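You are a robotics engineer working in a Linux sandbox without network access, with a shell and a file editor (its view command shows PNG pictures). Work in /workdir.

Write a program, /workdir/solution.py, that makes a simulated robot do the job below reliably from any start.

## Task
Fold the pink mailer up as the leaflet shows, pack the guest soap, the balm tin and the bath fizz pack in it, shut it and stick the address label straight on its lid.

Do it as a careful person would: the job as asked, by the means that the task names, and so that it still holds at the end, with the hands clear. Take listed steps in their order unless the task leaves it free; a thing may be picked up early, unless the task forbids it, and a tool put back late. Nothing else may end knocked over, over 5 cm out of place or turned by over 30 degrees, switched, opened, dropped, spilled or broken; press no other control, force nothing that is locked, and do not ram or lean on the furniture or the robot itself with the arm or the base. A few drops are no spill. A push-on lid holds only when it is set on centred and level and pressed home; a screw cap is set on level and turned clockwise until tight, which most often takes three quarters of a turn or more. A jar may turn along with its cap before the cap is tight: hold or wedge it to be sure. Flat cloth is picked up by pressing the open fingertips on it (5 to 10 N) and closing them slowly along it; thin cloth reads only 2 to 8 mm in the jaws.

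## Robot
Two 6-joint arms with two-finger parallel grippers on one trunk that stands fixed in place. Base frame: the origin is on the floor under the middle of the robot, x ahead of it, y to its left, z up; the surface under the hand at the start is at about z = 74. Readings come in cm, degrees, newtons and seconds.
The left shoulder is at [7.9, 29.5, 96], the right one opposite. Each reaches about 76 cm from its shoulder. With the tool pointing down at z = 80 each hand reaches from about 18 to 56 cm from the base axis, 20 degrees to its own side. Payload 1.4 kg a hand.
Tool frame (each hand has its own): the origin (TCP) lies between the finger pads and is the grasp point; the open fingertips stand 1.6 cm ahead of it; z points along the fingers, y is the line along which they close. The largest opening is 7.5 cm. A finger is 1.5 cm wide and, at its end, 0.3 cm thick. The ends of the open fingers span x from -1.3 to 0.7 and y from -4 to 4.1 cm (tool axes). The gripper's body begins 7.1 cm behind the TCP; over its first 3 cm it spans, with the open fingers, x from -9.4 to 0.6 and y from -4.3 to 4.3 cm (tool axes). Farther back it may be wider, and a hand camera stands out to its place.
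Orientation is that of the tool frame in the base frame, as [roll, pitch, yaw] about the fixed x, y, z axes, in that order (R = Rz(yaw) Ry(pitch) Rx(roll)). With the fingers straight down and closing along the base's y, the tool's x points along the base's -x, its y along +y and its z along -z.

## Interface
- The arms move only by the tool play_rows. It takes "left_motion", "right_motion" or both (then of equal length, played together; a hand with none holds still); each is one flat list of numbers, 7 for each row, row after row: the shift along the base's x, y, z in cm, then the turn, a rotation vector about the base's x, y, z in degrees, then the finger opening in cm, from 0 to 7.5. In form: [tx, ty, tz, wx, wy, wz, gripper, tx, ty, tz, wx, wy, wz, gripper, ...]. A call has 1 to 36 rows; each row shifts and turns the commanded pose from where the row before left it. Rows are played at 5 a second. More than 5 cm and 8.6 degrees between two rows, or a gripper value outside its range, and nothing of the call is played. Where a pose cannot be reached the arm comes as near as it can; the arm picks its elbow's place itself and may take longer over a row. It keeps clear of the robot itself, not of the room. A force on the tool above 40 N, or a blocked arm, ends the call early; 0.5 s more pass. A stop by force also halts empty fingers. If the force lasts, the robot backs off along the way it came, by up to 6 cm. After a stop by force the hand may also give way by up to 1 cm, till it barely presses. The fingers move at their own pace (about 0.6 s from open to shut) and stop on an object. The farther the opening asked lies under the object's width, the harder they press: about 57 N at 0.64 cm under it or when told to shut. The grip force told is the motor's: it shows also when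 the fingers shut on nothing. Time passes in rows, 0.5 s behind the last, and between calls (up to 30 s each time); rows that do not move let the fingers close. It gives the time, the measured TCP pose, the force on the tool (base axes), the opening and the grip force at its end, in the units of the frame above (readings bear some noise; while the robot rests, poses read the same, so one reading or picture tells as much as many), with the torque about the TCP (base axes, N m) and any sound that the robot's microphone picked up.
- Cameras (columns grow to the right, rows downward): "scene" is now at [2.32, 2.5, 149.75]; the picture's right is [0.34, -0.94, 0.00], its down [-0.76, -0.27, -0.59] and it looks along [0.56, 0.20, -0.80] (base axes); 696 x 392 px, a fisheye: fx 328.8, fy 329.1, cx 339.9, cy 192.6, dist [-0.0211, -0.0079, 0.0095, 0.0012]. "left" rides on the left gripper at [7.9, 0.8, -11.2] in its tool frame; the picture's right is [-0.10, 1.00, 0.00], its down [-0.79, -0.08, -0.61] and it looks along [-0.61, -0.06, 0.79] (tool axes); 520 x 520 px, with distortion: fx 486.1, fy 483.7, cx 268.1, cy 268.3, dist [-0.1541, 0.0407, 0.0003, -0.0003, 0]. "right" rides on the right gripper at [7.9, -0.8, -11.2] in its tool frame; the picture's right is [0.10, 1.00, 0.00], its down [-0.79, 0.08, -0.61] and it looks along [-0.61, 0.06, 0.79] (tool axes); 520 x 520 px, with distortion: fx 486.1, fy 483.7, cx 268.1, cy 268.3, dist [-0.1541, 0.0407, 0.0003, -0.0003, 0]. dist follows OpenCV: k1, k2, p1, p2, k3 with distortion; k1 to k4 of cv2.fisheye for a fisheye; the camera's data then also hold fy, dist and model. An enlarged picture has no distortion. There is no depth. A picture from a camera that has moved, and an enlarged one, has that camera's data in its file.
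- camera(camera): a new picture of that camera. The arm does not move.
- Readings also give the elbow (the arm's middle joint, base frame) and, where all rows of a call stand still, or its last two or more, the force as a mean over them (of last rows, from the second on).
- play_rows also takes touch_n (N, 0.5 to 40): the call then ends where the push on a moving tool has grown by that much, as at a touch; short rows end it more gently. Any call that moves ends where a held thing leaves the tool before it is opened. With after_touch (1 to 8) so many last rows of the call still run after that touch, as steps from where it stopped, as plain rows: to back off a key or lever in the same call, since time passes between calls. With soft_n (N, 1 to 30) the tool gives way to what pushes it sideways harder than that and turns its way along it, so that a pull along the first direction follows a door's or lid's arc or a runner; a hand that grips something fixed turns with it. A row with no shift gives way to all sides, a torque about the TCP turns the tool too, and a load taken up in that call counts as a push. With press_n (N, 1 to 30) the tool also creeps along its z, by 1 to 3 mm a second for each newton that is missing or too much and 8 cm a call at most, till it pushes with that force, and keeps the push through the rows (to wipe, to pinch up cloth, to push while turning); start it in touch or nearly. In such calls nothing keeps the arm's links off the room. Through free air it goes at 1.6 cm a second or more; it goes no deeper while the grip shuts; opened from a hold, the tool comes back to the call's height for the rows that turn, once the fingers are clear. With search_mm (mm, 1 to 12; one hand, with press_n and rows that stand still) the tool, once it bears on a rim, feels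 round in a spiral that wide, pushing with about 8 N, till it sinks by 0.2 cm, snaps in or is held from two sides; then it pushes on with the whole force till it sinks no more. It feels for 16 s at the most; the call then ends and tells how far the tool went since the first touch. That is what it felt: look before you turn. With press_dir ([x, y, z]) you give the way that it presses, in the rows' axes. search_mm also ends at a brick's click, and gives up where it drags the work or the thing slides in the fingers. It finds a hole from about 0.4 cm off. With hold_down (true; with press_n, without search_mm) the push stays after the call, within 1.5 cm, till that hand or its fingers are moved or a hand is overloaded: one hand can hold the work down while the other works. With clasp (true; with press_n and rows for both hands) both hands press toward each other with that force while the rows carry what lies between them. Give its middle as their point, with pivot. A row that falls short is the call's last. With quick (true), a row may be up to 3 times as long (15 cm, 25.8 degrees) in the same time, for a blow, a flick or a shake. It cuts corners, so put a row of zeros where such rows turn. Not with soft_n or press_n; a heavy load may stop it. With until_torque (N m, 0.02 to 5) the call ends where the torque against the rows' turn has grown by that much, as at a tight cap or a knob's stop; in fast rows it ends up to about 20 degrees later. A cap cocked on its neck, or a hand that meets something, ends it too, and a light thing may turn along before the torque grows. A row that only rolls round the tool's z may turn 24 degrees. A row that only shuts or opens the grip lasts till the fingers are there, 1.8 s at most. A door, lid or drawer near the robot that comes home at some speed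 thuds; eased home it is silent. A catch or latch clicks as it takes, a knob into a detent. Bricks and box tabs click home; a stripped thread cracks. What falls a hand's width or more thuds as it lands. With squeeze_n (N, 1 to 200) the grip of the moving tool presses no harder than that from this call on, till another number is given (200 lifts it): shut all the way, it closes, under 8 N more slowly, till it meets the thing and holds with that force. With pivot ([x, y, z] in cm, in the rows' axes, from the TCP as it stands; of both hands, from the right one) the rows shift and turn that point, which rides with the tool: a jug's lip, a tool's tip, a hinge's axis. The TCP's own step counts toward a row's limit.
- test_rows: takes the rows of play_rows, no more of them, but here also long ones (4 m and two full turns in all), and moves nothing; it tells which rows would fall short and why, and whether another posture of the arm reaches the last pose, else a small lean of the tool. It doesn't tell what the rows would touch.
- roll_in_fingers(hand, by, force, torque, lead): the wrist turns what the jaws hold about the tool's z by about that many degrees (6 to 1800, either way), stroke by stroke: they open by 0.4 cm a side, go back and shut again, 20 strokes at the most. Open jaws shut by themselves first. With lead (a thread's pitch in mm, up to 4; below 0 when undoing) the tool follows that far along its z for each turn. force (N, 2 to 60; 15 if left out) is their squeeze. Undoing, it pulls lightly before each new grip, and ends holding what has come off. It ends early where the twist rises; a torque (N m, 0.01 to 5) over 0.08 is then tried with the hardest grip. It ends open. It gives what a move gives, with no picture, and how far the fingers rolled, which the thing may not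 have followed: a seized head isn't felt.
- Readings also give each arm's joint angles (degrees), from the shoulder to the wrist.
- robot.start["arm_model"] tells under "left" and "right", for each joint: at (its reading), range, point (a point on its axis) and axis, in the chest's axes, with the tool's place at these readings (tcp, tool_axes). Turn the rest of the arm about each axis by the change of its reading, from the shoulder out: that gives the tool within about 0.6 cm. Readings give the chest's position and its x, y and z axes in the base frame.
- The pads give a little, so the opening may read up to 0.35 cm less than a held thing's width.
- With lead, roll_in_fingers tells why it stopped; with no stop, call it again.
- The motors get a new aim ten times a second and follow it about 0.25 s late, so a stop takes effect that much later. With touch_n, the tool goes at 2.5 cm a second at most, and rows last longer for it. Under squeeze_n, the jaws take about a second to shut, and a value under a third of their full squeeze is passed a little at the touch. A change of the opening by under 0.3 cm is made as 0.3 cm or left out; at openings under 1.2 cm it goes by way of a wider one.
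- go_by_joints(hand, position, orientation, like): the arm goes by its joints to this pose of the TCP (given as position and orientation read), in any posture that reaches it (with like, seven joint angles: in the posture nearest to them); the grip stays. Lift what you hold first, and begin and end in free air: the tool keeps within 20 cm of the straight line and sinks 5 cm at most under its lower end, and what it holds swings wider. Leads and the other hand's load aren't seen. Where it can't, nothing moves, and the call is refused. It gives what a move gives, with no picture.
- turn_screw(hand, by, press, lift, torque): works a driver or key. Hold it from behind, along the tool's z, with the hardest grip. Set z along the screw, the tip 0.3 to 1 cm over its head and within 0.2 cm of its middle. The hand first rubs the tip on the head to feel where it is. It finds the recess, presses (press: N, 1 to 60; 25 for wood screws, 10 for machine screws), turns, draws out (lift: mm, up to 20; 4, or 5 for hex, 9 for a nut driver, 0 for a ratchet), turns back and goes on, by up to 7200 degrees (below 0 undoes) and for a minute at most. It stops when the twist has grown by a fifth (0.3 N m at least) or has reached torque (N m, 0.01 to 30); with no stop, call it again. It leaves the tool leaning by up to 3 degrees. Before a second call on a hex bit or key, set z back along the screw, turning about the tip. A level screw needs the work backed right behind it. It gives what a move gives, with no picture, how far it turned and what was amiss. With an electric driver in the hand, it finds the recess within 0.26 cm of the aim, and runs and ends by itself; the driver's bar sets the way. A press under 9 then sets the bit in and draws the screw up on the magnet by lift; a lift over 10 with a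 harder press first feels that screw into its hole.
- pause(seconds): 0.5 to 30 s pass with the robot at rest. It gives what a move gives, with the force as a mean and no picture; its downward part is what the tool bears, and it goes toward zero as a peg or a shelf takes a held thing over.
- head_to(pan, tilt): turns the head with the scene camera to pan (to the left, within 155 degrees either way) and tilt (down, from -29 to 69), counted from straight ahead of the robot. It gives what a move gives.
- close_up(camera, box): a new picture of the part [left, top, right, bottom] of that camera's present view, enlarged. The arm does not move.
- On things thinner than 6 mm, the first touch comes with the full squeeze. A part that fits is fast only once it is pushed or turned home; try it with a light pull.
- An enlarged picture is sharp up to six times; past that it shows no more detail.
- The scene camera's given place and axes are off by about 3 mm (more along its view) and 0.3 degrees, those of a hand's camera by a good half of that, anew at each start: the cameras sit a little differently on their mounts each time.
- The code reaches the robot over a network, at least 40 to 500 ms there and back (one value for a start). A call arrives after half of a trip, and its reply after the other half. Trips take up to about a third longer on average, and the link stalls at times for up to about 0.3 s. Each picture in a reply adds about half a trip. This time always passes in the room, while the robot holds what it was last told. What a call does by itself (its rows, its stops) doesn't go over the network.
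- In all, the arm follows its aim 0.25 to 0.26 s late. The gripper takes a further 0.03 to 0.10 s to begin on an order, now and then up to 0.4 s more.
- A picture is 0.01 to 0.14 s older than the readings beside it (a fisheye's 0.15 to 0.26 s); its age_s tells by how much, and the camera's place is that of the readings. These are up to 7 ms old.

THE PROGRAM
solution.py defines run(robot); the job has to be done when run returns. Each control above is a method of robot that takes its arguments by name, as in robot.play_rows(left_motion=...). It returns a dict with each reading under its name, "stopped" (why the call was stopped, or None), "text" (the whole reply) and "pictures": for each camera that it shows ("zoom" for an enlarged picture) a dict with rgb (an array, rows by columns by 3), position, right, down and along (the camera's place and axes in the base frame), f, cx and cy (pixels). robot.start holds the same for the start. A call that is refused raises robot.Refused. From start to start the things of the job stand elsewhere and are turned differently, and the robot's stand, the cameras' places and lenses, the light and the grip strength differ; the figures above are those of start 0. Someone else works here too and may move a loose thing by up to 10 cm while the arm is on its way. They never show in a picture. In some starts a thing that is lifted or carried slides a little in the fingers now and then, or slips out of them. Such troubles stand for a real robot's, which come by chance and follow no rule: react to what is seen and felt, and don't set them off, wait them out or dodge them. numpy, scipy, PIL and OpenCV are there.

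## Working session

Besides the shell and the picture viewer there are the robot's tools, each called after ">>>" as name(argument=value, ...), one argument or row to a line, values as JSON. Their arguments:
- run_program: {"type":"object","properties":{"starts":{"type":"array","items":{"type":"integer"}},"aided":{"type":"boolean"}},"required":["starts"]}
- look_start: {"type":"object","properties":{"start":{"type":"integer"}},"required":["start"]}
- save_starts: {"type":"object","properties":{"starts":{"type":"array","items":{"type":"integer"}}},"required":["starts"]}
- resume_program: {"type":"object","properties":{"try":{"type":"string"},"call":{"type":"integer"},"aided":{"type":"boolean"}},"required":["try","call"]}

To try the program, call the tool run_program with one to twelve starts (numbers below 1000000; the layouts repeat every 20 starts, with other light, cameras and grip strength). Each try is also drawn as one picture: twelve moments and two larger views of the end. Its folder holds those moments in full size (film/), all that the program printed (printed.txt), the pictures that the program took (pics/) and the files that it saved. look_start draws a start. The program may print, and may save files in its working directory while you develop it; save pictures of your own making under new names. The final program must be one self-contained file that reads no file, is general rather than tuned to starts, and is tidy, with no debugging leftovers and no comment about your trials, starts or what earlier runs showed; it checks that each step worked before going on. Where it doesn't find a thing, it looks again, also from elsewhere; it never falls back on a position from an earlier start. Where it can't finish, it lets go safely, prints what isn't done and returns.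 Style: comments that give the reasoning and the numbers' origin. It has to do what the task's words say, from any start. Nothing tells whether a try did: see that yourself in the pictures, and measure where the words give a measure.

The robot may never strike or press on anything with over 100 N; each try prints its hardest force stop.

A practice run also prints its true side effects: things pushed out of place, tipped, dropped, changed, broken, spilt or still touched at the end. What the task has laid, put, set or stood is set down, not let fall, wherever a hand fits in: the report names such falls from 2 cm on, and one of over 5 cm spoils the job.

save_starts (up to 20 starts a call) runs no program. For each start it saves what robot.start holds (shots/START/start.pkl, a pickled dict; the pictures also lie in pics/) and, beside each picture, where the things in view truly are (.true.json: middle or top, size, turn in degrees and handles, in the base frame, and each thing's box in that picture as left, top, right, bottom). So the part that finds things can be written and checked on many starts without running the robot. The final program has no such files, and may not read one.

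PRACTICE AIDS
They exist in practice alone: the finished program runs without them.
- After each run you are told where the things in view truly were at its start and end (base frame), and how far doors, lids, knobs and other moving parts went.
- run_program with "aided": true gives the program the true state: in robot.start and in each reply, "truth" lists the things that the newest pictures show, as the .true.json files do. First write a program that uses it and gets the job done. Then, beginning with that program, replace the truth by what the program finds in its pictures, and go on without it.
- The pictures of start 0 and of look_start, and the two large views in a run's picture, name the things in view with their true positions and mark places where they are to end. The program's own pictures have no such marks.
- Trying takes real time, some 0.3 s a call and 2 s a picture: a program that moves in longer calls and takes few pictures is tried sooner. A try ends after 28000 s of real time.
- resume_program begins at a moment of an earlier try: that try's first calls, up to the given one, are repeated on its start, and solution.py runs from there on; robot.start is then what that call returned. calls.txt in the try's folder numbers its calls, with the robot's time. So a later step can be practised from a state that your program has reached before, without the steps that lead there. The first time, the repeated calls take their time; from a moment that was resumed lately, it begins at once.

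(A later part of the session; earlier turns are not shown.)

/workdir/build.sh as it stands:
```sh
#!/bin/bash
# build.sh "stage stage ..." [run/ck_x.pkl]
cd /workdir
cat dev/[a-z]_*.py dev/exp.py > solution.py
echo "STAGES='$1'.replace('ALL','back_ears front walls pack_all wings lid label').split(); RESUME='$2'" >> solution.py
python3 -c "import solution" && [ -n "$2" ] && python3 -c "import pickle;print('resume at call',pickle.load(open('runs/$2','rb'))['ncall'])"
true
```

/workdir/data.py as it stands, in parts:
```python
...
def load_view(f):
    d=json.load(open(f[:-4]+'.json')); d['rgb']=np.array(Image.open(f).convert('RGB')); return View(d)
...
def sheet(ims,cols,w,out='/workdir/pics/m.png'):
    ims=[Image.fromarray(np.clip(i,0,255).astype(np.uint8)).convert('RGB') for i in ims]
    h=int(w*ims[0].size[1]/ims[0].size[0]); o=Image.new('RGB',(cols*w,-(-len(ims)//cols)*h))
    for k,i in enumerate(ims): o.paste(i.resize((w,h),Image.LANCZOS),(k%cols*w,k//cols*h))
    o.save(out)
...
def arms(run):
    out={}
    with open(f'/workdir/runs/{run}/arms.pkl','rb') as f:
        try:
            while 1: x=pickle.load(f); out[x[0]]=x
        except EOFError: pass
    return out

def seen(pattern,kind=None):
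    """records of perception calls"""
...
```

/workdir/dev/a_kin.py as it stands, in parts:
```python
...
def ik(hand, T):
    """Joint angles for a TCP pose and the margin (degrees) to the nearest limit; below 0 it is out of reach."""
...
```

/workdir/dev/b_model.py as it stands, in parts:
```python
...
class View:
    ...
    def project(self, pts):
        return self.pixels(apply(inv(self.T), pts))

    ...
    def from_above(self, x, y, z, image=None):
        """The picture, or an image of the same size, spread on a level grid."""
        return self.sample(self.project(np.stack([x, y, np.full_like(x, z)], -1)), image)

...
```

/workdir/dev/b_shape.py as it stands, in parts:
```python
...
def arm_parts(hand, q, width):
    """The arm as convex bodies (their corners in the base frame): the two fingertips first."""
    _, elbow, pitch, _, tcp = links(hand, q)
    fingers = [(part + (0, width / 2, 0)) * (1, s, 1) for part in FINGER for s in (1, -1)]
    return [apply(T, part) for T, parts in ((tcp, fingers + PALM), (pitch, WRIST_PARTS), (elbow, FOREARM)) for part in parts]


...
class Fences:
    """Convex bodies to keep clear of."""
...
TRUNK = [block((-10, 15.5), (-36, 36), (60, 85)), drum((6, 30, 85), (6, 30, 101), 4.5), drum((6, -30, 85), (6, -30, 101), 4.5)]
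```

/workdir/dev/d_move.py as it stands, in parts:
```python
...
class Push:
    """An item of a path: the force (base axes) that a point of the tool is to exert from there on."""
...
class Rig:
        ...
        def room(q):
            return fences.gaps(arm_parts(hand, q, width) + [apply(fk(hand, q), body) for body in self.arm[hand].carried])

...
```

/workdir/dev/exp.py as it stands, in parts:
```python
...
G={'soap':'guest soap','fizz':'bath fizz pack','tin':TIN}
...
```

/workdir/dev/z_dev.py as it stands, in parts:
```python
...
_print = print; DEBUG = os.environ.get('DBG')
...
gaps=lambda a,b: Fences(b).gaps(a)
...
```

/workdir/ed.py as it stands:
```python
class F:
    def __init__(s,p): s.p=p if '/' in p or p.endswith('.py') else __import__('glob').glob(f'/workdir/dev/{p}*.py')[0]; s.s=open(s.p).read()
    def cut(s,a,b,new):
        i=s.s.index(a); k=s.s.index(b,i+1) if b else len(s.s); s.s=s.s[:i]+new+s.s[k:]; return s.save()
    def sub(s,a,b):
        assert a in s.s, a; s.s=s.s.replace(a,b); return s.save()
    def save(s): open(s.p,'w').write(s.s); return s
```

```bash
cd /workdir && ./S 140 | grep -v SEE | cut -c1-260; head -30 runs/140_start62/log.txt; tail -30 runs/140_start246/log.txt | cut -c1-200
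```

```text
#### 140_start231 <prepare 42> <back_ears 85 LBe89 RBe88> <front 154 B32 F77 LFe89 RFe86> <walls 234 B88 F88> 
  route left -0.1 1/40 part 9 left wing -0.6 [57. 25. 81.] [40.  3. 83.]
 <pack_all 282> <wings 332 Lw84 Rw84> 
  lid 90
 <lid 354 Lw89 Lid91 Rw89 flap88> <label 381>
#### 140_start237 <prepare 42> <back_ears 95 LBe93 RBe86> <front 163 B34 F76 LFe89 RFe88> <walls 235 B90 F88 RBe90> <pack_all 283> <wings 333 Lw86 Rw84> 
  Mishap while trying to shut the lid: the tuck is not held bent.
  lid 90
 <lid 365 Lid91 Rw89 flap88> <label 393>
#### 140_start246 <prepare 40> <back_ears 101 LBe90 RBe89> <front 185 B41 F78 LFe88 RFe88> <walls 264 B89 F89> 
  !! 301 ["left hand out of reach, approached as far as the arm can: row 11 (row 11: the arm would meet the robot's body; short by 1.7 cm and 0.0 degrees)"]
  Mishap while trying to pack the balm tin: a move ended early: the arm would meet the robot's body.
  !! 309 ["left hand out of reach, approached as far as the arm can: row 11 (row 11: the arm would meet the robot's body; short by 1.5 cm and 0.0 degrees)"]
  Mishap while trying to pack the balm tin: a move ended early: the arm would meet the robot's body.
  !! 317 ["left hand out of reach, approached as far as the arm can: row 11 (row 11: the arm would meet the robot's body; short by 1.6 cm and 0.0 degrees)"]
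  Mishap while trying to pack the balm tin: a move ended early: the arm would meet the robot's body.
  !! 325 ["left hand out of reach, approached as far as the arm can: row 11 (row 11: the arm would meet the robot's body; short by 1.4 cm and 0.0 degrees)"]
  Mishap while trying to pack the balm tin: a move ended early: the arm would meet the robot's body.
  !! 333 ["left hand out of reach, approached as far as the arm can: row 11 (row 11: the arm would meet the robot's body; short by 1.6 cm and 0.0 degrees)"]
  Mishap while trying to pack the balm tin: a move ended early: the arm would meet the robot's body.
  !! 341 ["left hand out of reach, approached as far as the arm can: row 11 (row 11: the arm would meet the robot's body; short by 1.5 cm and 0.0 degrees)"]
  Mishap while trying to pack the balm tin: a move ended early: the arm would meet the robot's body.
  !! 349 ["left hand out of reach, approached as far as the arm can: row 11 (row 11: the arm would meet the robot's body; short by 1.5 cm and 0.0 degrees)"]
  Mishap while trying to pack the balm tin: a move ended early: the arm would meet the robot's body.
  <run_path>.Failed: could not pack the balm tin pack_all until

#### 140_start62 
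  Mishap while looking around: the address label is not to be seen.
  Mishap while looking around: the address label is not to be seen.
  Mishap while looking around: the address label is not to be seen.
  <run_path>.Failed: could not make out the things on the table prepare

left True 262 [-48.  38.  83.  40.   3. -94.]
left True 170 [-28.  41.  89.  32. -30. -44.]
left True 240 [-34.  38.  82.  50.  -7.  15.]
left True 192 [-38.  56.  52.  68.  -0.  11.]
left True 172 [-44.  32.  97.  29.  21.  69.]
left True 215 [-24.  45.  75.  42. -24. 102.]
right True 273 [ 41.  26. 102.  33.  -4.  95.]
right True 167 [ 17.  30. 107.  26.  31.  42.]
right True 232 [ 24.  26. 101.  43.   7. -16.]
right True 169 [ 30.  40.  80.  55.   0. -11.]
right True 225 [ 36.  21. 114.  24. -21. -68.]
right True 193 [  13.   33.   95.   35.   25. -104.]
33 @ 042 box[-0.1 -0.4 0.2] -1/0
Mishap while looking around: the address label is not to be seen.
left True 256 [-48.  38.  83.  40.   3. -94.]
left True 168 [-28.  41.  89.  32. -30. -44.]
left True 243 [-34.  38.  82.  50.  -7.  15.]
left True 187 [-38.  56.  52.  68.  -0.  11.]
left True 178 [-44.  32.  97.  29.  21.  69.]
left True 218 [-24.  45.  75.  42. -24. 102.]
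right True 274 [ 41.  26. 102.  33.  -4.  95.]
right True 166 [ 17.  30. 107.  26.  31.  42.]
right True 237 [ 24.  26. 102.  42.   7. -16.]
right True 152 [ 30.  40.  80.  55.   0. -11.]
right True 262 [ 36.  20. 114.  24. -21. -68.]
right True 184 [  13.   33.   95.   35.   25. -104.]
91 @ 108 box[-0.1 -0.3 0.2] -1/0
Mishap while looking around: the address label is not to be seen.
left True 255 [-48.  38.  83.  40.   3. -94.]
left True 173 [-28.  41.  89.  32. -30. -44.]
   !! 325 ["left hand out of reach, approached as far as the arm can: row 11 (row 11: the arm would meet the robot's body; short by 1.4 cm and 0.0 degrees)"]
325 l[-15.4 44.9 6.4] e[-0.4 -0.3 1.2] r[0 1 0] f[ 5.6 2. -14.3] w7.5/0 box[-0.9 0. 0.1] -0/0 B~89 F~89 LBe=90 LFe=90 Li=97 Lo=90 Lt=82 RBe~90 RFe~90 Ri~98 Ro~90 Rt=81 soap[ 3.2 -1.9 1.4]/0 fizz[1.3 3
Mishap while trying to pack the balm tin: a move ended early: the arm would meet the robot's body.
328 r[-15.3 -41.9 22.5] e[ 0. -0. 0.1] r[0 0 0] f[-0.1 0. -0.2] w2.5/0
329 l[-15. 45. 12.7] e[0.3 0.1 0.3] r[ 1 -1 0] f[-0.5 0.3 0.4] w7.5/0 box[-0.9 0. 0.1] -0/0 B~89 F~89 LBe~90 LFe=90 Li=97 Lo=90 Lt=82 RBe~90 RFe~90 Ri~98 Ro~90 Rt=81 soap[ 3.2 -1.9 1.4]/0 fizz[1.3 3.9
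330 l[-18.1 50.1 22.3] e[ 0. 0. -0.1] r[ 0 0 -1] f[ 0.1 -0.2 0.9] w7.5/0 box[-0.9 0. 0.1] -0/0 B~89 F~89 LBe~90 LFe~90 Li~97 Lo~90 Lt~82 RBe=90 RFe=90 Ri=98 Ro=90 Rt=81 soap[ 3.2 -1.9 1.4]/0 fizz[1.3 
331 @ 376 box[-0.9 0. 0.1] -0/0 B~89 F~89 LBe~90 LFe~90 Li~97 Lo~90 Lt~82 RBe=90 RFe=90 Ri=98 Ro=90 Rt=81 soap[ 3.2 -1.9 1.4]/0 fizz[1.3 3.9 1.5]/0
   !! 333 ["left hand out of reach, approached as far as the arm can: row 11 (row 11: the arm would meet the robot's body; short by 1.6 cm and 0.0 degrees)"]
333 l[-15.4 45.1 6.4] e[-0.4 -0.1 1.3] r[0 1 0] f[ 7.5 1.1 -19.9] w7.5/0 box[-0.9 0. 0.1] -0/0 B~89 F~89 LBe=90 LFe=90 Li=97 Lo=90 Lt=82 RBe~90 RFe~90 Ri~98 Ro~90 Rt=81 soap[ 3.2 -1.9 1.4]/0 fizz[1.3 
Mishap while trying to pack the balm tin: a move ended early: the arm would meet the robot's body.
336 r[-15.4 -41.9 22.3] e[-0. 0. -0.1] r[0 0 0] f[ 0.2 -0.1 0.2] w2.5/0 box[-0.9 0. 0.1] -0/0 B~89 F~89 LBe~90 LFe=90 Li=97 Lo=90 Lt=82 RBe~90 RFe=90 Ri~98 Ro~90 Rt=81 soap[ 3.2 -1.9 1.4]/0 fizz[1.3 3
337 l[-15.1 45.2 12.6] e[0.2 0. 0.2] r[ 1 -1 0] f[-0.8 0.2 1. ] w7.5/0
338 l[-17.9 50.1 22.5] e[0.2 0.1 0. ] r[ 0 0 -1] f[-0.4 0.1 -0.3] w7.5/0 box[-0.9 0. 0.1] -0/0 B~89 F~89 LBe~90 LFe~90 Li~97 Lo~90 Lt~82 RBe=90 RFe=90 Ri=98 Ro=90 Rt=81 soap[ 3.2 -1.9 1.4]/0 fizz[1.3 
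339 @ 385 box[-0.9 0. 0.1] -0/0 B~89 F~89 LBe~90 LFe~90 Li~97 Lo~90 Lt~82 RBe=90 RFe=90 Ri=98 Ro=90 Rt=81 soap[ 3.2 -1.9 1.4]/0 fizz[1.3 3.9 1.5]/0
   !! 341 ["left hand out of reach, approached as far as the arm can: row 11 (row 11: the arm would meet the robot's body; short by 1.5 cm and 0.0 degrees)"]
341 l[-15.5 45. 6.4] e[-0.5 -0.1 1.3] r[0 1 0] f[ 7.9 0.9 -21.1] w7.5/0 box[-0.9 0. 0.1] -0/0 B~89 F~89 LBe~90 LFe=90 Li=97 Lo=90 Lt=82 RBe~90 RFe=90 Ri~98 Ro~90 Rt=81 soap[ 3.2 -1.9 1.4]/0 fizz[1.3 3
Mishap while trying to pack the balm tin: a move ended early: the arm would meet the robot's body.
344 r[-15.3 -41.9 22.6] e[ 0.1 -0. 0.1] r[0 0 0] f[-0.2 0.1 -0.5] w2.5/0 box[-0.9 0. 0.1] -0/0 B~89 F~89 LBe=90 LFe=90 Li=97 Lo=90 Lt=82 RBe~90 RFe~90 Ri~98 Ro~90 Rt=81 soap[ 3.2 -1.9 1.4]/0 fizz[1.3 
345 l[-15.2 45.1 12.7] e[ 0.2 -0. 0.2] r[ 1 -1 0] f[-1. 0.6 1.6] w7.5/0 box[-0.9 0. 0.1] -0/0 B~89 F~89 LBe~90 LFe=90 Li=97 Lo=90 Lt=82 RBe~90 RFe=90 Ri~98 Ro~90 Rt=81 soap[ 3.2 -1.9 1.4]/0 fizz[1.3 3
346 l[-17.9 50. 22.3] e[ 0.2 -0.1 -0.2] r[ 0 0 -1] f[-0.7 0.9 1.8] w7.5/0 box[-0.9 0. 0.1] -0/0 B~89 F~89 LBe~90 LFe~90 Li~97 Lo~90 Lt~82 RBe=90 RFe=90 Ri=98 Ro=90 Rt=81 soap[ 3.2 -1.9 1.4]/0 fizz[1.3
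347 @ 393 box[-0.9 0. 0.1] -0/0 B~89 F~89 LBe~90 LFe~90 Li~97 Lo~90 Lt~82 RBe=90 RFe=90 Ri=98 Ro=90 Rt=81 soap[ 3.2 -1.9 1.4]/0 fizz[1.3 3.9 1.5]/0
   !! 349 ["left hand out of reach, approached as far as the arm can: row 11 (row 11: the arm would meet the robot's body; short by 1.5 cm and 0.0 degrees)"]
349 l[-15.4 45.1 6.3] e[-0.4 -0.1 1.2] r[0 1 0] f[ 7.8 0.7 -20.9] w7.5/0 box[-0.9 0. 0.1] -0/0 B~89 F~89 LBe=90 LFe=90 Li=97 Lo=90 Lt=82 RBe~90 RFe~90 Ri~98 Ro~90 Rt=81 soap[ 3.2 -1.9 1.4]/0 fizz[1.3 
Mishap while trying to pack the balm tin: a move ended early: the arm would meet the robot's body.
352 r[-15.3 -41.9 22.3] e[-0. 0. -0.1] r[0 0 0] f[ 0.1 -0.1 0.1] w2.5/0 box[-0.9 0. 0.1] -0/0 B~89 F~89 LBe~90 LFe=90 Li=97 Lo=90 Lt=82 RBe~90 RFe=90 Ri~98 Ro~90 Rt=81 soap[ 3.2 -1.9 1.4]/0 fizz[1.3 3
353 l[-15. 45.2 12.8] e[0.3 0.1 0.4] r[ 1 -1 0] f[-0.7 0.6 0.4] w7.5/0
354 l[-17.9 50. 22.4] e[ 0.2 -0.1 -0. ] r[ 0 0 -1] f[-0.7 0.6 0.3] w7.5/0 box[-0.9 0. 0.1] -0/0 B~89 F~89 LBe~90 LFe~90 Li~97 Lo~90 Lt~82 RBe=90 RFe=90 Ri=98 Ro=90 Rt=81 soap[ 3.2 -1.9 1.4]/0 fizz[1.3
355 @ 401 box[-0.8 0. 0.1] 0/0 B~89 F~89 LBe~90 LFe~90 Li~97 Lo~90 Lt~82 RBe=90 RFe=90 Ri=98 Ro=90 Rt=81 soap[ 3.2 -1.9 1.4]/0 fizz[1.3 3.9 1.5]/0
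<run_path>.Failed: could not pack the balm tin pack_all until
356 @fail 402 box[-0.8 0. 0.1] 0/0 B~89 F~89 LBe~90 LFe~90 Li~97 Lo~90 Lt~82 RBe=90 RFe=90 Ri=98 Ro=90 Rt=81 soap[ 3.2 -1.9 1.4]/0 fizz[1.3 3.9 1.5]/0
```

```bash
cd /workdir && cat dev/b_shape.py; sed -n '1,/def zoom/p' dev/d_move.py
```

```text
def block(xs, ys, zs):
    """The corners of a box."""
    return np.array([(x, y, z) for x in xs for y in ys for z in zs], float)


def drum(a, b, radius, sides=8):
    """The corners of a prism from a to b."""
    axis = unit(np.subtract(b, a))
    spoke = radius * unit(np.cross(axis, (0.1, 0.2, 0.3)))
    return np.array([end + rot(axis, deg) @ spoke for end in np.array([a, b]) for deg in range(0, 360, 360 // sides)])


# The hand in tool axes, the wrist and the forearm in their links' axes: from the robot's description and its outline in the pictures.
FINGER = [np.r_[block((-0.6, 0.6), (0, 0.3), [1.6]), block((-2.9, 0.6), (0, 0.7), [-0.9])],
          np.r_[block((-2.9, 0.6), (0, 0.7), [-0.9]), block((-6.3, 0.6), (0, 2.3), [-4.5])],
          np.r_[block((-6.3, 0.6), (0, 2.3), [-4.5]), block((-10.3, 0.6), (0, 2.3), (-5.8, -8.2))]]
PALM = [block((-10.2, 0.6), (-4.4, 4.4), (-7.1, -9.3)), block((-10, -7), (-1.5, 1.5), (-9, -12)), drum((-4.4, 0, -9.3), (-4.4, 0, -19), 3.2),
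        block((7.3, 10.2), (-2, 2), (-10.6, -13.8)), drum((8.5, 0, -13), (-1.5, 0, -12), 0.8)]
WRIST_PARTS = [block((4.4, 10.4), (-3, 3), (3, 9.0)), drum((0, -3.6, 0), (0, 3.6, 0), 3.6), block((0, 7.4), (-2.5, 2.5), (0, 6))]
FOREARM = [drum((4, 0, 6), (24.5, 0, 6), 3.2), block((-4, 8), (-4, 4), (-4, 9))]


def arm_parts(hand, q, width):
    """The arm as convex bodies (their corners in the base frame): the two fingertips first."""
    _, elbow, pitch, _, tcp = links(hand, q)
    fingers = [(part + (0, width / 2, 0)) * (1, s, 1) for part in FINGER for s in (1, -1)]
    return [apply(T, part) for T, parts in ((tcp, fingers + PALM), (pitch, WRIST_PARTS), (elbow, FOREARM)) for part in parts]


def _directions(n=700):
    """Directions spread evenly over the sphere, and the six axes."""
    z, turn = np.linspace(-1, 1, n), np.arange(n) * np.pi * (3 - np.sqrt(5))
    return np.r_[np.c_[np.sqrt(1 - z * z) * np.cos(turn), np.sqrt(1 - z * z) * np.sin(turn), z], np.eye(3), -np.eye(3)].T


DIRECTIONS = _directions()


class Fences:
    """Convex bodies to keep clear of."""

    def __init__(self, bodies):
        self.low = np.array([(body @ DIRECTIONS).min(0) for body in bodies], np.float32)

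    def gaps(self, bodies):
        """The gap from each of these bodies to each fence: the widest slab that fits between the two."""
        high = np.array([(body @ DIRECTIONS).max(0) for body in bodies], np.float32)
        return (self.low - high[:, None]).max(-1)


def panel_bodies(box, angles):
    return {name: apply(box @ T, [(u, v, z) for u, v in PANELS[name][3] for z in (-CARD / 2, CARD / 2)]) for name, T in panel_poses(angles).items()}


# The plate that bears the arms and the two shoulder posts, as seen from the head.
TRUNK = [block((-10, 15.5), (-36, 36), (60, 85)), drum((6, 30, 85), (6, 30, 101), 4.5), drum((6, -30, 85), (6, -30, 101), 4.5)]


# ---- Moving ----------------------------------------------------------------------------------------------------------------------------------------

TIP = np.array([0, 0, 1.6])
OPEN = 7.5
# N m for each degree that a joint lags behind its aim, from the force readings against that lag.
STIFFNESS = np.radians([80, 80, 80, 10, 10, 10])


class Push:
    """An item of a path: the force (base axes) that a point of the tool is to exert from there on."""

    def __init__(self, force=(0, 0, 0), point=TIP):
        self.force, self.point = np.r_[force, np.subtract(point, TIP)], point


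class Pace:
    """An item of a path: the fingertips' speed (cm/s) from there on. With swing the arm finds its own way round obstacles."""

    def __init__(self, speed, swing=False):
        self.speed, self.swing = speed, swing


TRAVEL, CARRY, BRISK, STEADY, SLOW = Pace(22, swing=True), Pace(15, swing=True), Pace(12), Pace(6), Pace(3)


class Failed(Exception):
    """A step did not work."""


def tool(p, R, point=TIP):
    """The TCP pose that puts a point of the tool at p."""
    return pose(R, np.asarray(p, float) - R @ point)


def rows_needed(hand, a, b, speed):
    """At 5 rows a second, for fingertips that go at that speed (cm/s); no joint turns by more than 7 degrees a row."""
    way = np.linalg.norm(apply(fk(hand, b), TIP) - apply(fk(hand, a), TIP))
    return int(np.ceil(max(way / speed * 5, abs(b - a).max() / min(7, speed * 1.2)) - 1e-6))


def straight(hand, start, end, count):
    """Joint angles that take the fingertips along a straight line."""
    a, b = (fk(hand, q) @ pose(p=TIP) for q in (start, end))
    line = np.linspace(start, end, count + 1)[1:]
    for k in range(count - 1):
        q, margin = ik(hand, blend(a, b, (k + 1) / count) @ pose(p=-TIP))
        if margin > 0 and abs(q - line[k]).max() < 45:
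            line[k] = q
    return line


def slack(q, way):
    """How far the joints stand off their readings: shoulder and wrist sag with their level reach, and the unloaded joints have play."""
    upper, fore, hand = np.cos(np.radians([90 - q[1], q[1] + q[2] - 90 - FORE_BEND, q[1] + q[2] + q[3] - 90]))
    return np.array([0, 0.33 * upper + 0.2 * fore, 0, 1.4 * hand, 0, 0]) - way * (0.13, 0.1, 0, 0, 0.15, 0.13)


class Arm:
    """One arm: q, grip and push are what is wanted, sent is the commanded pose, way is the side (-1 to 1) toward which each joint last moved. The
    errors of joints (offset), shoulder (stand) and camera (mount) and the joints' lags (bias, friction) are found by calibrating."""

    spring, carried = np.zeros(6), ()

    def __init__(self, hand, reply):
        self.hand = hand
        self.sent = read_pose(hand, reply)
        self.q = ik(hand, self.sent)[0]
        self.grip = OPEN
        self.offset, self.stand, self.mount = np.zeros(6), np.eye(4), np.eye(4)
        self.way = np.zeros(6)
        self.friction = np.array([0.35, 1.5, 1.0, 1.0, 0.9, 0.65])
        self.bias = np.array([0, -0.3, 0.1, -0.2, 0, 0])
        self.push = Push().force
        self.note(reply)

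    def note(self, reply):
        self.read = read_pose(self.hand, reply)
        self.q_read = ik(self.hand, self.read)[0]
        self.width, self.joints = reply[self.hand + "_width"], list(reply[self.hand + "_joint angles"])

    def motors(self, q):
        """The readings at which the real arm puts its tool where the ideal one does at q."""
        q = ik(self.hand, inv(self.stand) @ fk(self.hand, q))[0]
        return q - self.offset - slack(q, self.way)

    @property
    def goal(self):
        return fk(self.hand, self.q)

    @property
    def now(self):
        """Where the tool really is."""
        return self.stand @ fk(self.hand, self.q_read + self.offset + slack(self.q_read, self.way))

    @property
    def parts(self):
        return arm_parts(self.hand, ik(self.hand, self.now)[0], self.width)

    @property
    def aimed_parts(self):
        """The arm as it is commanded: the robot checks that against itself, though a push keeps the real arm short of it."""
        return arm_parts(self.hand, self.motors(self.q) + self.yielding(self.q, self.push), self.grip)

    def yielding(self, q, push):
        """By how many degrees the joints give way under a push."""
        return jacobian(self.hand, q, TIP + push[3:])[:3].T @ push[:3] / STIFFNESS

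    def command(self, q, push):
        """The pose to command: each joint is aimed past q by its friction and by what the push makes it yield. A lasting hard push eases the
        friction."""
        spring = self.yielding(q, push)
        turn = spring - self.spring if np.allclose(q, self.q) else q - self.q
        self.way = 0.5 * self.way if push[2] < -6 and np.allclose(turn, 0) else np.clip(self.way + turn / 0.15, -1, 1)
        self.q, self.push, self.spring = q, push, spring
        aimed = np.clip(self.motors(q) + self.bias + self.friction * self.way + spring, LOW + 0.3, HIGH - 0.3)
        return fk(self.hand, aimed)


class Rig:
    """The robot: its moves, pictures and calibration."""

    def __init__(self, robot):
        self.robot = robot
        self.arm = {hand: Arm(hand, robot.start) for hand in HANDS}
        self.table = 74.0
        self.scene_mount = np.eye(4)
        self.clicks, self.rolled, self.laid, self.guise = 0, (), frozenset(), {name: name for name in BODIES}
        self.box = self.board = self.head = self.holder = self.label_held = None
        self.angles, self.things, self.places, self.wood = dict.fromkeys(PANELS, 0.0), {}, {}, {}

    def call(self, name, **arguments):
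        try:
            reply = getattr(self.robot, name)(**arguments)
        except self.robot.Refused as why:
            raise Failed(f"{name} was refused: {why}") from why
        self.clicks += sum(line.count("click") for line in reply["text"].splitlines() if line.startswith("heard"))
        if "left_position" in reply:
            for arm in self.arm.values():
                arm.note(reply)
        return reply

    def sampled(self, hand, path, speed, swing):
        """Joint angles, opening and push, one for each row, along a path. Its items are poses, openings, pushes
        and paces; those in one tuple are reached together."""
        arm = self.arm[hand]
        q, grip, push, out = arm.q, arm.grip, arm.push, []
        for item in path:
            end, width, force, n = q, grip, push, 0
            for goal in item if isinstance(item, tuple) else [item]:
                if isinstance(goal, Pace):
                    speed, swing = goal.speed, goal.swing
                elif isinstance(goal, Push):
                    force = goal.force
                    n = max(n, 1, np.linalg.norm((force - push)[:3]) / 6)
                elif np.isscalar(goal):
                    width, n = goal, max(n, 1)
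                else:
                    end, margin = ik(hand, goal)
                    if margin < -2.5:
                        raise Failed(f"the {hand} hand cannot reach {goal[:3, 3].round(1)}")
            if swing and end is not q:
                corners = self.route(hand, q, end, max(grip, width))
                line = np.concatenate([np.linspace(a, b, rows_needed(hand, a, b, speed) + 1)[1:] for a, b in zip(corners, corners[1:])])
            else:
                line = straight(hand, q, end, max(int(np.ceil(n)), rows_needed(hand, q, end, speed)))
            for k, step in enumerate(line):
                t = (k + 1) / len(line)
                out.append((step, grip + t * (width - grip), push + t * (force - push)))
            q, grip, push = end, width, force
        return out

    def obstacles(self, hand):
        other = self.arm[OTHER[hand]]
        card = list(panel_bodies(self.box, self.angles).values()) if self.box is not None else []
        return [*TRUNK, block((0, 99), (-99, 99), (60, self.table)), *card, *self.things.values(), *arm_parts(other.hand, other.q, other.grip)]

    def route(self, hand, start, end, width):
        """Corners of a way through free air, in joint angles: the direct one, or else ever wider detours and variations of the best so far,
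        till one is clear."""
        fences, rng = Fences(self.obstacles(hand)), np.random.default_rng(0)

        def room(q):
            return fences.gaps(arm_parts(hand, q, width) + [apply(fk(hand, q), body) for body in self.arm[hand].carried])

        # Each part keeps 2 cm from each obstacle, or the gap that it has at the way's ends.
        needed, best = np.minimum(2, np.minimum(room(start), room(end))) - 0.3, (-np.inf, None)
        for count in range(240):
            if count > 40 and count % 2 and len(best[1]) > 2:
                spread, stops = 4, best[1][1:-1]
            else:
                spread, stops = 2 + count / 16, [start + t * (end - start) for t in sorted(rng.random(2 if count else 0))]
            corners = [start, end]
            for stop in stops:
                via, margin = ik(hand, pose(p=spread * (rng.normal(size=3) * 0.6 + 0.4 * Z)) @ fk(hand, stop))
                corners[-1:] = [via, end] if margin > 2 else [end]
            worst = np.inf
            for q in rng.permutation(np.concatenate([np.linspace(a, b, rows_needed(hand, a, b, 9) + 2) for a, b in zip(corners, corners[1:])])):
                worst = min(worst, (room(q) - needed).min())
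                if worst < best[0]:
                    break
            else:
                best = worst, corners
                if worst >= 0:
                    break
        if best[0] < 0: G = np.array([room(q) - needed for q in np.concatenate([np.linspace(a, b, 20) for a, b in zip(best[1], best[1][1:])])]); k, i, j = np.unravel_index(G.argmin(), G.shape); print('   route', hand, round(best[0], 1), f'{k}/{len(G)} part {i}', (['trunk'] * 3 + ['table'] + list(PANELS) + list(self.things) + ['arm'] * 20)[j], needed[i, j].round(1), fk(hand, start)[:3, 3].round(), fk(hand, end)[:3, 3].round())  #dev
        return best[1]

    def move(self, paths, speed=6.0, swing=False, rest=1, **options):
        """Play paths ({hand: items}) together, then rest for some rows. Openings under 1.2 cm would go by way of a wider one, so they mean shut."""
        steps = {hand: self.sampled(hand, path, speed, swing) for hand, path in paths.items()}
        rows = []
        for k in range(max(map(len, steps.values())) + rest):
            rows.append({})
            for hand, step in steps.items():
                arm = self.arm[hand]
                q, arm.grip, push = step[min(k, len(step) - 1)]
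                rows[-1][hand] = arm.command(q, push), arm.grip * (arm.grip >= 1.2)
            self.dev_check({hand: (0, T) for hand, (T, _) in rows[-1].items()})  #dev
        self.play(rows, **options)

    def short_steps(self, rows):
        """The rows, with others put between them where a step is over the limit of 5 cm or 8.6 degrees."""
        before, out = {hand: arm.sent for hand, arm in self.arm.items()}, []
        for row in rows:
            parts = 1 + int(max((np.linalg.norm(between(before[hand], T).reshape(2, 3), axis=1) / (4.9, 8.5)).max() for hand, (T, _) in row.items()))
            out += [{hand: (blend(before[hand], T, (n + 1) / parts), width) for hand, (T, width) in row.items()} for n in range(parts)]
            before = {hand: T for hand, (T, _) in row.items()}
        return out

    def play(self, rows, **options):
        """Send rows ({hand: (commanded pose, opening)}). A call that ends early leaves the commanded poses unknown, so they are set anew."""
        while rows:
            rows = self.short_steps(rows)
            count = -(-len(rows) // -(-len(rows) // 36))
            motions = {hand + "_motion": [] for hand in rows[0]}
            for row in rows[:count]:
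                for hand, (T, width) in row.items():
                    motions[hand + "_motion"] += [*between(self.arm[hand].sent, T).tolist(), float(width)]
                    self.arm[hand].sent = T
            reply = self.call("play_rows", **motions, **options)
            short = re.search(r"\(row (\d+): ([^;]*); short by ([\d.]+) cm", reply["text"])
            gave = re.search(r"stopped in row (\d+).*the held thing left", reply["text"])
            # A joint has just grazed its stop: carry on from that row.
            if short and not reply["stopped"] and "meet" not in short[2] and float(short[3]) < 0.3:
                count = int(short[1])
                for hand, (T, _) in rows[count - 1].items():
                    self.command_anew(hand, T)
            elif reply["stopped"] or "out of reach" in reply["text"]:
                wanted = {hand: (arm.sent, arm.grip) for hand, arm in self.arm.items()}
                for hand, arm in self.arm.items():
                    self.command_anew(hand, arm.read)
                if not gave or any(len(arm.carried) for arm in self.arm.values()):
                    for arm in self.arm.values():
                        arm.q, arm.way, arm.push = ik(arm.hand, arm.now)[0], np.zeros(6), Push().force
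                    raise Failed("a move ended early: " + str(reply["stopped"] or short and short[2]))
                # A flap that gives way between the jaws is taken for a dropped thing: carry on from that row.
                count = min(count, int(gave[1]))
                self.play([wanted | rows[count - 1]])
            rows = rows[count:]

    def command_anew(self, hand, T):
        """Rows are relative, so an absolute move to about the present pose ties the commanded pose down."""
        arm = self.arm[hand]
        arm.sent = T
        try:
            self.call("go_by_joints", hand=hand, position=T[:3, 3].tolist(), like=arm.joints,
                      orientation=Rot.from_matrix(T[:3, :3]).as_euler("xyz", degrees=True).tolist())
        except Failed:
            arm.sent = arm.read

    def go(self, hand, *path, **how):
        self.move({hand: path}, **how)

    def zoom(self, middle, radius):
```

```bash
cd /workdir && grep -l "meet the robot" runs/*/log.txt | tr '\n' ' '; grep -B3 -m1 "meet the robot" runs/140_start246/log.txt | cut -c1-150; cat > /tmp/t.py <<'E'
exec(open('/workdir/data.py').read())
A=arms('140_start246')
for n in sorted(A):
    if not 264<n<304: continue
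    a=A[n][1]['left']; q=ik('left',a['sent'])[0]; G=Fences(TRUNK).gaps(arm_parts('left',q,a['grip']))
    if G.min()<5: 
        i,k=np.unravel_index(G.argmin(),G.shape); _print(n,q.round(),a['sent'][:3,3].round(1),a['read'][:3,3].round(1),round(a['grip'],1),G.min().round(1),i,k,G[:,0].round(1))
a=A[301][1]['left']; q=ik('left',a['sent'])[0]
for i,p in enumerate(arm_parts('left',q,7.5)): _print(i,p.min(0).round(1),p.max(0).round(1))
E
python3 /tmp/t.py; grep -n "^ *301" runs/140_start246/calls.txt | cut -c1-200
```

```text
runs/007_start17/log.txt runs/008_start17/log.txt runs/025_start5/log.txt runs/028_start0/log.txt runs/032_start25/log.txt runs/099_start19/log.txt runs/099_start3/log.txt runs/099_start8/log.txt runs/100_start5/log.txt runs/102_start5/log.txt runs/109_start6/log.txt runs/110_start6/log.txt runs/113_start2/log.txt runs/114_start32/log.txt runs/140_start246/log.txt 296 l[1.6 4.2 9.6] e[ 0.1 0.1 -0.1] r[0 0 0] f[-0.6 0.1 0.6] w4.4/0 box[-0.8 -0. 0.1] 0/0 B=89 F=89 LBe=90 LFe=90 Li=97 Lo=90 Lt=82 RBe~90 RFe~90 Ri~9
297 l[-18.4 50.1 22.4] e[ 0. 0.3 -0.1] r[1 0 0] f[ 0.1 -0.4 0.2] w4.4/0 box[-0.8 -0. 0.1] 0/0 B~89 F~89 LBe~90 LFe~90 Li~97 Lo~90 Lt~82 RBe=90 RFe=90 
298 @ 342 box[-0.9 0.1 0.1] 0/0 B~89 F~89 LBe~90 LFe~90 Li~97 Lo~90 Lt~82 RBe=90 RFe=90 Ri=98 Ro=90 Rt=81 soap[ 3.2 -1.9 1.4]/0 fizz[1.3 3.9 1.5]/0
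   !! 301 ["left hand out of reach, approached as far as the arm can: row 11 (row 11: the arm would meet the robot's body; short by 1.7 cm and 0.0 deg
265 [-43.  40. 120.   6.  21. -38.] [34.8  7.9 71.6] [39.8  4.7 76. ] 0.0 4.2 9 0 [18.3 18.3 16.8 16.8 15.3 15.2 14.8 20.5 12.9  4.2  5.8 16.4 12.7 14.2 14.7 22.5]
286 [  8.   7. 144.  15.   8. -25.] [29.4 33.6 79. ] [29.7 33.5 79.4] 7.5 2.8 9 0 [10.8 15.4  9.2 14.6  8.6 13.9  9.5 17.5 12.9  2.8  5.6 19.4 18.5 17.8 19.4 28.2]
288 [  9.   9. 145.  13.   7. -24.] [29.5 33.8 78.3] [29.9 33.6 78.8] 7.5 2.5 9 0 [10.9 15.3  9.4 14.6  8.7 13.9  9.4 17.5 12.7  2.5  5.  19.2 17.9 17.3 18.9 28.1]
289 [  9.  15. 147.   5.   7. -24.] [29.4 33.8 75.7] [29.7 33.7 76.2] 7.5 1.8 9 0 [10.8 15.3  9.3 14.6  8.5 13.8  9.1 16.8 12.1  1.8  4.  18.1 15.8 15.8 16.9 27.6]
290 [  9.  15. 147.   5.   7. -24.] [29.4 33.8 75.7] [29.9 33.9 76.2] 0.0 1.8 9 0 [12.8 13.2 11.3 12.5 10.5 11.8  9.1 16.8 12.1  1.8  4.  18.1 15.8 15.8 16.9 27.6]
291 [  9.   4. 141.  20.   7. -23.] [30.7 34.  81.2] [30.8 34.1 80.5] 0.0 4.8 9 0 [14.1 14.5 12.4 13.7 12.  13.  11.  19.2 14.6  4.8  7.6 21.2 20.6 19.7 21.3 28.5]
301 [ 33.   1. 154.   8. -20.  37.] [26.1 39.4 78.9] [26.1 39.9 80.7] 7.5 3.5 9 0 [12.3  9.1 11.6  7.4 11.   5.9  6.1 14.1  9.   3.5  5.2 15.6 15.6 14.1 17.  28.5]
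0 [25.7 42.8 76.8] [29.  44.  80.6]
1 [24.6 34.9 77.5] [27.9 35.9 81.3]
2 [24.2 43.  79. ] [30.7 46.  85.3]
3 [22.9 33.5 79.7] [29.4 36.4 86.1]
4 [22.7 43.  82.1] [33.8 46.5 90.4]
5 [21.3 33.3 83. ] [32.4 36.9 91.2]
6 [21.1 35.1 84.6] [32.9 45.  92. ]
7 [27.2 38.3 89.8] [31.6 41.9 94.1]
8 [19.4 37.3 87.7] [29.  44.5 99.2]
9 [10.9 39.5 83.8] [15.4 44.1 88.3]
10 [12.8 40.1 86.2] [22.7 42.6 91. ]
11 [23.1 39.8 93.7] [ 32.7  49.  101.2]
12 [16.3 35.1 99.2] [ 26.3  45.1 106.4]
13 [19.9 38.  95.7] [ 29.3  46.5 104.5]
14 [ 11.2  32.3 101.4] [ 24.1  43.  122.7]
15 [  1.4  25.1 113.5] [ 19.9  41.1 129.8]
301:301 662.1 s play_rows
```

```bash
cd /workdir && cat > /tmp/t.py <<'E'
exec(open('/workdir/data.py').read())
ims=[]
for f in ('shots/231/pics/000_scene.png','keep/62/005_scene.png'):
    v=load_view(f); im=cv2.resize(v.rgb,None,fx=2,fy=2,interpolation=cv2.INTER_CUBIC)
    for w,c in ((36,(255,0,0)),(40,(0,255,0)),(44,(0,0,255))):
        P=np.concatenate([np.linspace(a,b,30) for a,b in (((-10,-w,85),(15.5,-w,85)),((15.5,-w,85),(15.5,w,85)),((15.5,w,85),(-10,w,85)))])
        cv2.polylines(im,[(v.project(P)*2+.5).astype(np.int32)],False,c,1)
    ims.append(im[330:])
sheet(ims,1,1392)
E
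python3 /tmp/t.py
```

```text
(no output)
```

View /workdir/pics/m.png

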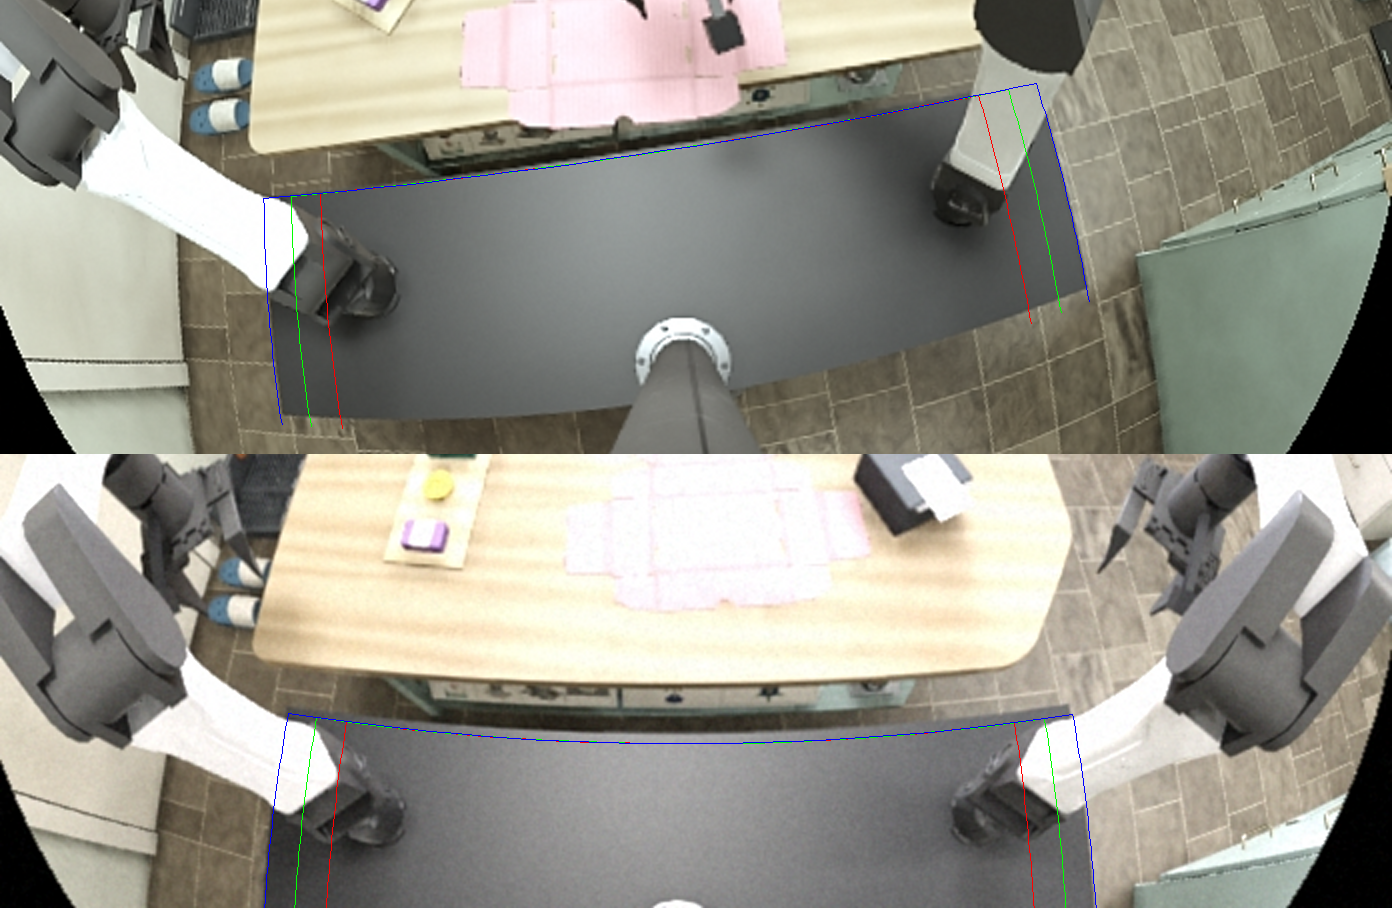

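```bash
cd /workdir && cat > /tmp/t.py <<'E'
exec(open('/workdir/data.py').read())
ims=[]
x, y = np.meshgrid(np.arange(20, 11, -0.1), np.arange(20, 4, -0.1), indexing="ij")
S=[2,22,42,202,222,242,262,282, 11,31,211,231,251,271,291,6,26,206,226,246,266,286,0,200]
for s in S:
    f=f'shots/{s}/pics/000_scene.png'
    if not os.path.exists(f): continue
    v=load_view(f); im=v.from_above(x,y,85)*1.3; im[45,::3]=(255,0,0); cv2.putText(im,str(s),(2,85),0,.5,(255,255,0)); ims.append(im)
sheet(ims,8,190)
E
python3 /tmp/t.py
```

```text
(no output)
```

View /workdir/pics/m.png

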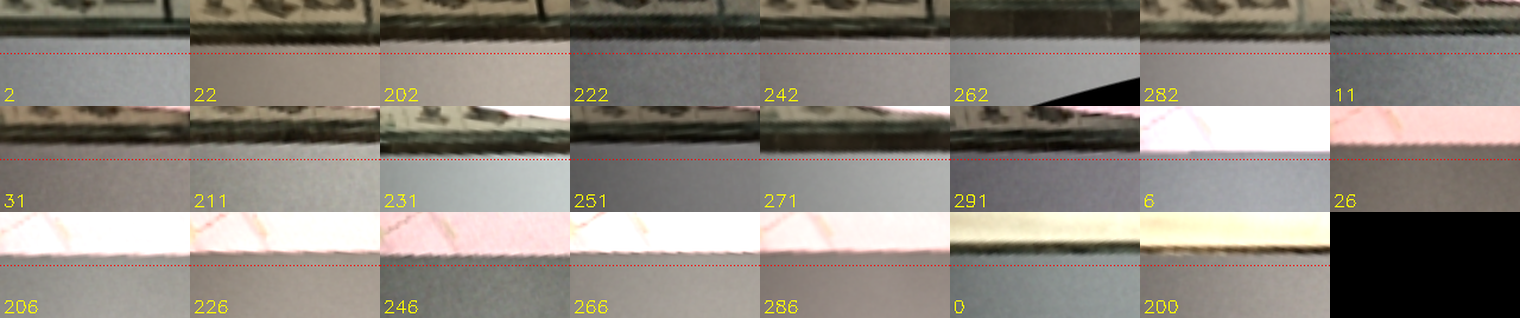

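```bash
cd /workdir && cat > /tmp/e.py <<'E'
from ed import F
F('b_shape').sub('(-36, 36)','(-44, 44)')
F('d_move').sub('''        self.table = 74.0
        self.scene_mount = np.eye(4)
''','''        self.table, self.scene_mount, self.elbow_room = 74.0, np.eye(4), 1.8
''').sub('''                        arm.q, arm.way, arm.push = ik(arm.hand, arm.now)[0], np.zeros(6), Push().force
''','''                        arm.q, arm.way, arm.push = ik(arm.hand, arm.now)[0], np.zeros(6), Push().force
                    # Where the robot shies at its own body, later plans leave it more room.
                    self.elbow_room += 0.5 * ("the robot's body" in reply["text"])
''')
F('f_').sub('2 * (1.8 - gap)','2 * (self.elbow_room - gap)').sub("5 degrees to the joints' stops, 1.8 cm to the trunk,","5 degrees to the joints' stops, elbow room to the trunk,")
E
PYTHONPATH=. python3 /tmp/e.py; ./build.sh "prepare x_v ALL" >/dev/null; python3 dry.py ALL 6 | cut -c1-220; cat > /tmp/t.py <<'E'
exec(open('/workdir/data.py').read())
ims=[]
for d in seen('140_start62'):
    if d.n>60: break
    _print(d.kind,d.n,d.wood.round(),getattr(d,'name',''),*((d.guess[:2,3],round(d.result[1],2)) if d.kind=='thing' else ()))
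    if len(ims)<8: ims.append(d.view.rgb)
sheet(ims,4,340)
E
python3 /tmp/t.py
```

```text
   nominal back_ears 0.5 {'feeder': 0.2, 'clutter': 14.4}
   best back_ears 3.4 [(28.0, 6.0, 0), None] {'clutter': 1.4}
   nominal back_ears 0.0 {'trunk': 15.8, 'shoulder': 11.7, 'reach': 1.0}
   nominal back_ears 0.5 {'trunk': 7.6, 'shoulder': 1.0}
   best back_ears 1.0 [((15, 6), (0, -14.5)), 115] {}
   nominal back_ears 0.0 {'clutter': 1.0, 'trunk': 7.5, 'shoulder': 0.5}
   nominal back_ears 0.5 {'clutter': 1.0, 'trunk': 1.9}
   best back_ears 1.8 [((3, 9), (0, -14.5)), 95] {'clutter': 1.0}
   nominal back_ears 0.5 {'feeder': 0.2, 'clutter': 14.4}
   best back_ears 2.4 [(28.0, 6.0, 0), None] {'clutter': 1.4}
   nominal front 0.5 {'feeder': 3.4, 'clutter': 2.8}
   best front 2.6 [(38.0, 8.0, 0), 'right'] {'clutter': 0.7}
   nominal front 0.5 {'feeder': 3.4, 'clutter': 5.7}
   best front 7.5 [(38.0, 8.0, 0), 'right'] {'clutter': 5.7}
   nominal front 0.5 {'feeder': 3.4, 'clutter': 2.8}
   best front 1.6 [(38.0, 8.0, 0), 'right'] {'clutter': 0.7}
   nominal front 0.5 {'feeder': 3.4, 'clutter': 2.8}
   best front 1.6 [(38.0, 8.0, 0), 'right'] {'clutter': 0.7}
   nominal front 0.5 {'clutter': 2.8}
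   best front 1.0 [(36.0, 0.0, 0), 'left'] {}
   nominal walls 0.5 {'feeder': 3.0}
   best walls 1.7 [(43.0, 6.0, 0), None] {'feeder': 0.0}
   best pack_all 1.3 [7.5, 180, 0, 0] {'bath': 0.7}
   best pack_all 2.1 [7.5, 0, 0, -16] {}
   nominal label 0.0 {'trunk': 11.3, 'shoulder': 3.5}
   best label 3.5 [(-4.1, 1.1, -135), 72, 33, 20] {'feeder': 0.4, 'clutter': 0.0, 'reach': 0.1}
6 survey t=3 
   back_ears t=133 cmd trunk=2.6[6]@10 trunk=4.3[6]@13 stuff=1.1[9, 3]@6
   front t=304 hands=2.0[5, 4]@120 cmd hands=1.6[6, 1]@74 cmd trunk=2.3[9]@113 trunk=2.6[9]@113 card=-1.8[2, 14]@101 stuff=0.9[9, 3]@94
   walls t=420 hands=0.4[4, 6]@126 cmd hands=1.6[11, 11]@148 cmd trunk=1.9[9]@149 card=-3.5[2, 7]@150 stuff=1.0[9, 3]@160
   pack_all t=503 cmd trunk=1.9[9]@193 trunk=2.3[9]@192 card=-0.5[2, 7]@178 stuff=0.3[9, 0]@184
   wings t=605 hands=2.4[6, 11]@216 cmd trunk=2.1[9]@211 card=-1.4[2, 16]@244
   lid t=657 card=-0.5[2, 3]@254 joint=9.8[3]@253
   label t=739 cmd hands=1.0[3, 1]@273 cmd trunk=1.5[2]@266 trunk=2.3[2]@266 card=-0.9[4, 5]@273 stuff=0.5[0, 0]@267 joint=4.8[3]@268
look 33 [254. 239. 209.] 
thing 35 [254. 239. 209.] guest soap [43.77 34.5 ] 0.58
thing 37 [254. 239. 209.] bath fizz pack [59.63 33.15] 0.76
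thing 39 [254. 239. 209.] balm tin [51.76 34.19] 0.95
thing 41 [254. 239. 209.] address label [31.83 58.93] -2.25
thing 42 [254. 239. 209.] address label [17.02 58.7 ] 0.01
thing 46 [254. 239. 209.] address label [32.43 60.43] 0.0
thing 47 [254. 239. 209.] address label [16.99 55.25] 0.13
thing 48 [254. 239. 209.] address label [ 66.67 -49.57] -2.0
thing 52 [254. 239. 209.] address label [ 17.13 -52.97] -0.01
thing 56 [254. 239. 209.] address label [31.36 58.04] 0.1
thing 60 [254. 239. 209.] address label [31.83 58.96] -2.3
```

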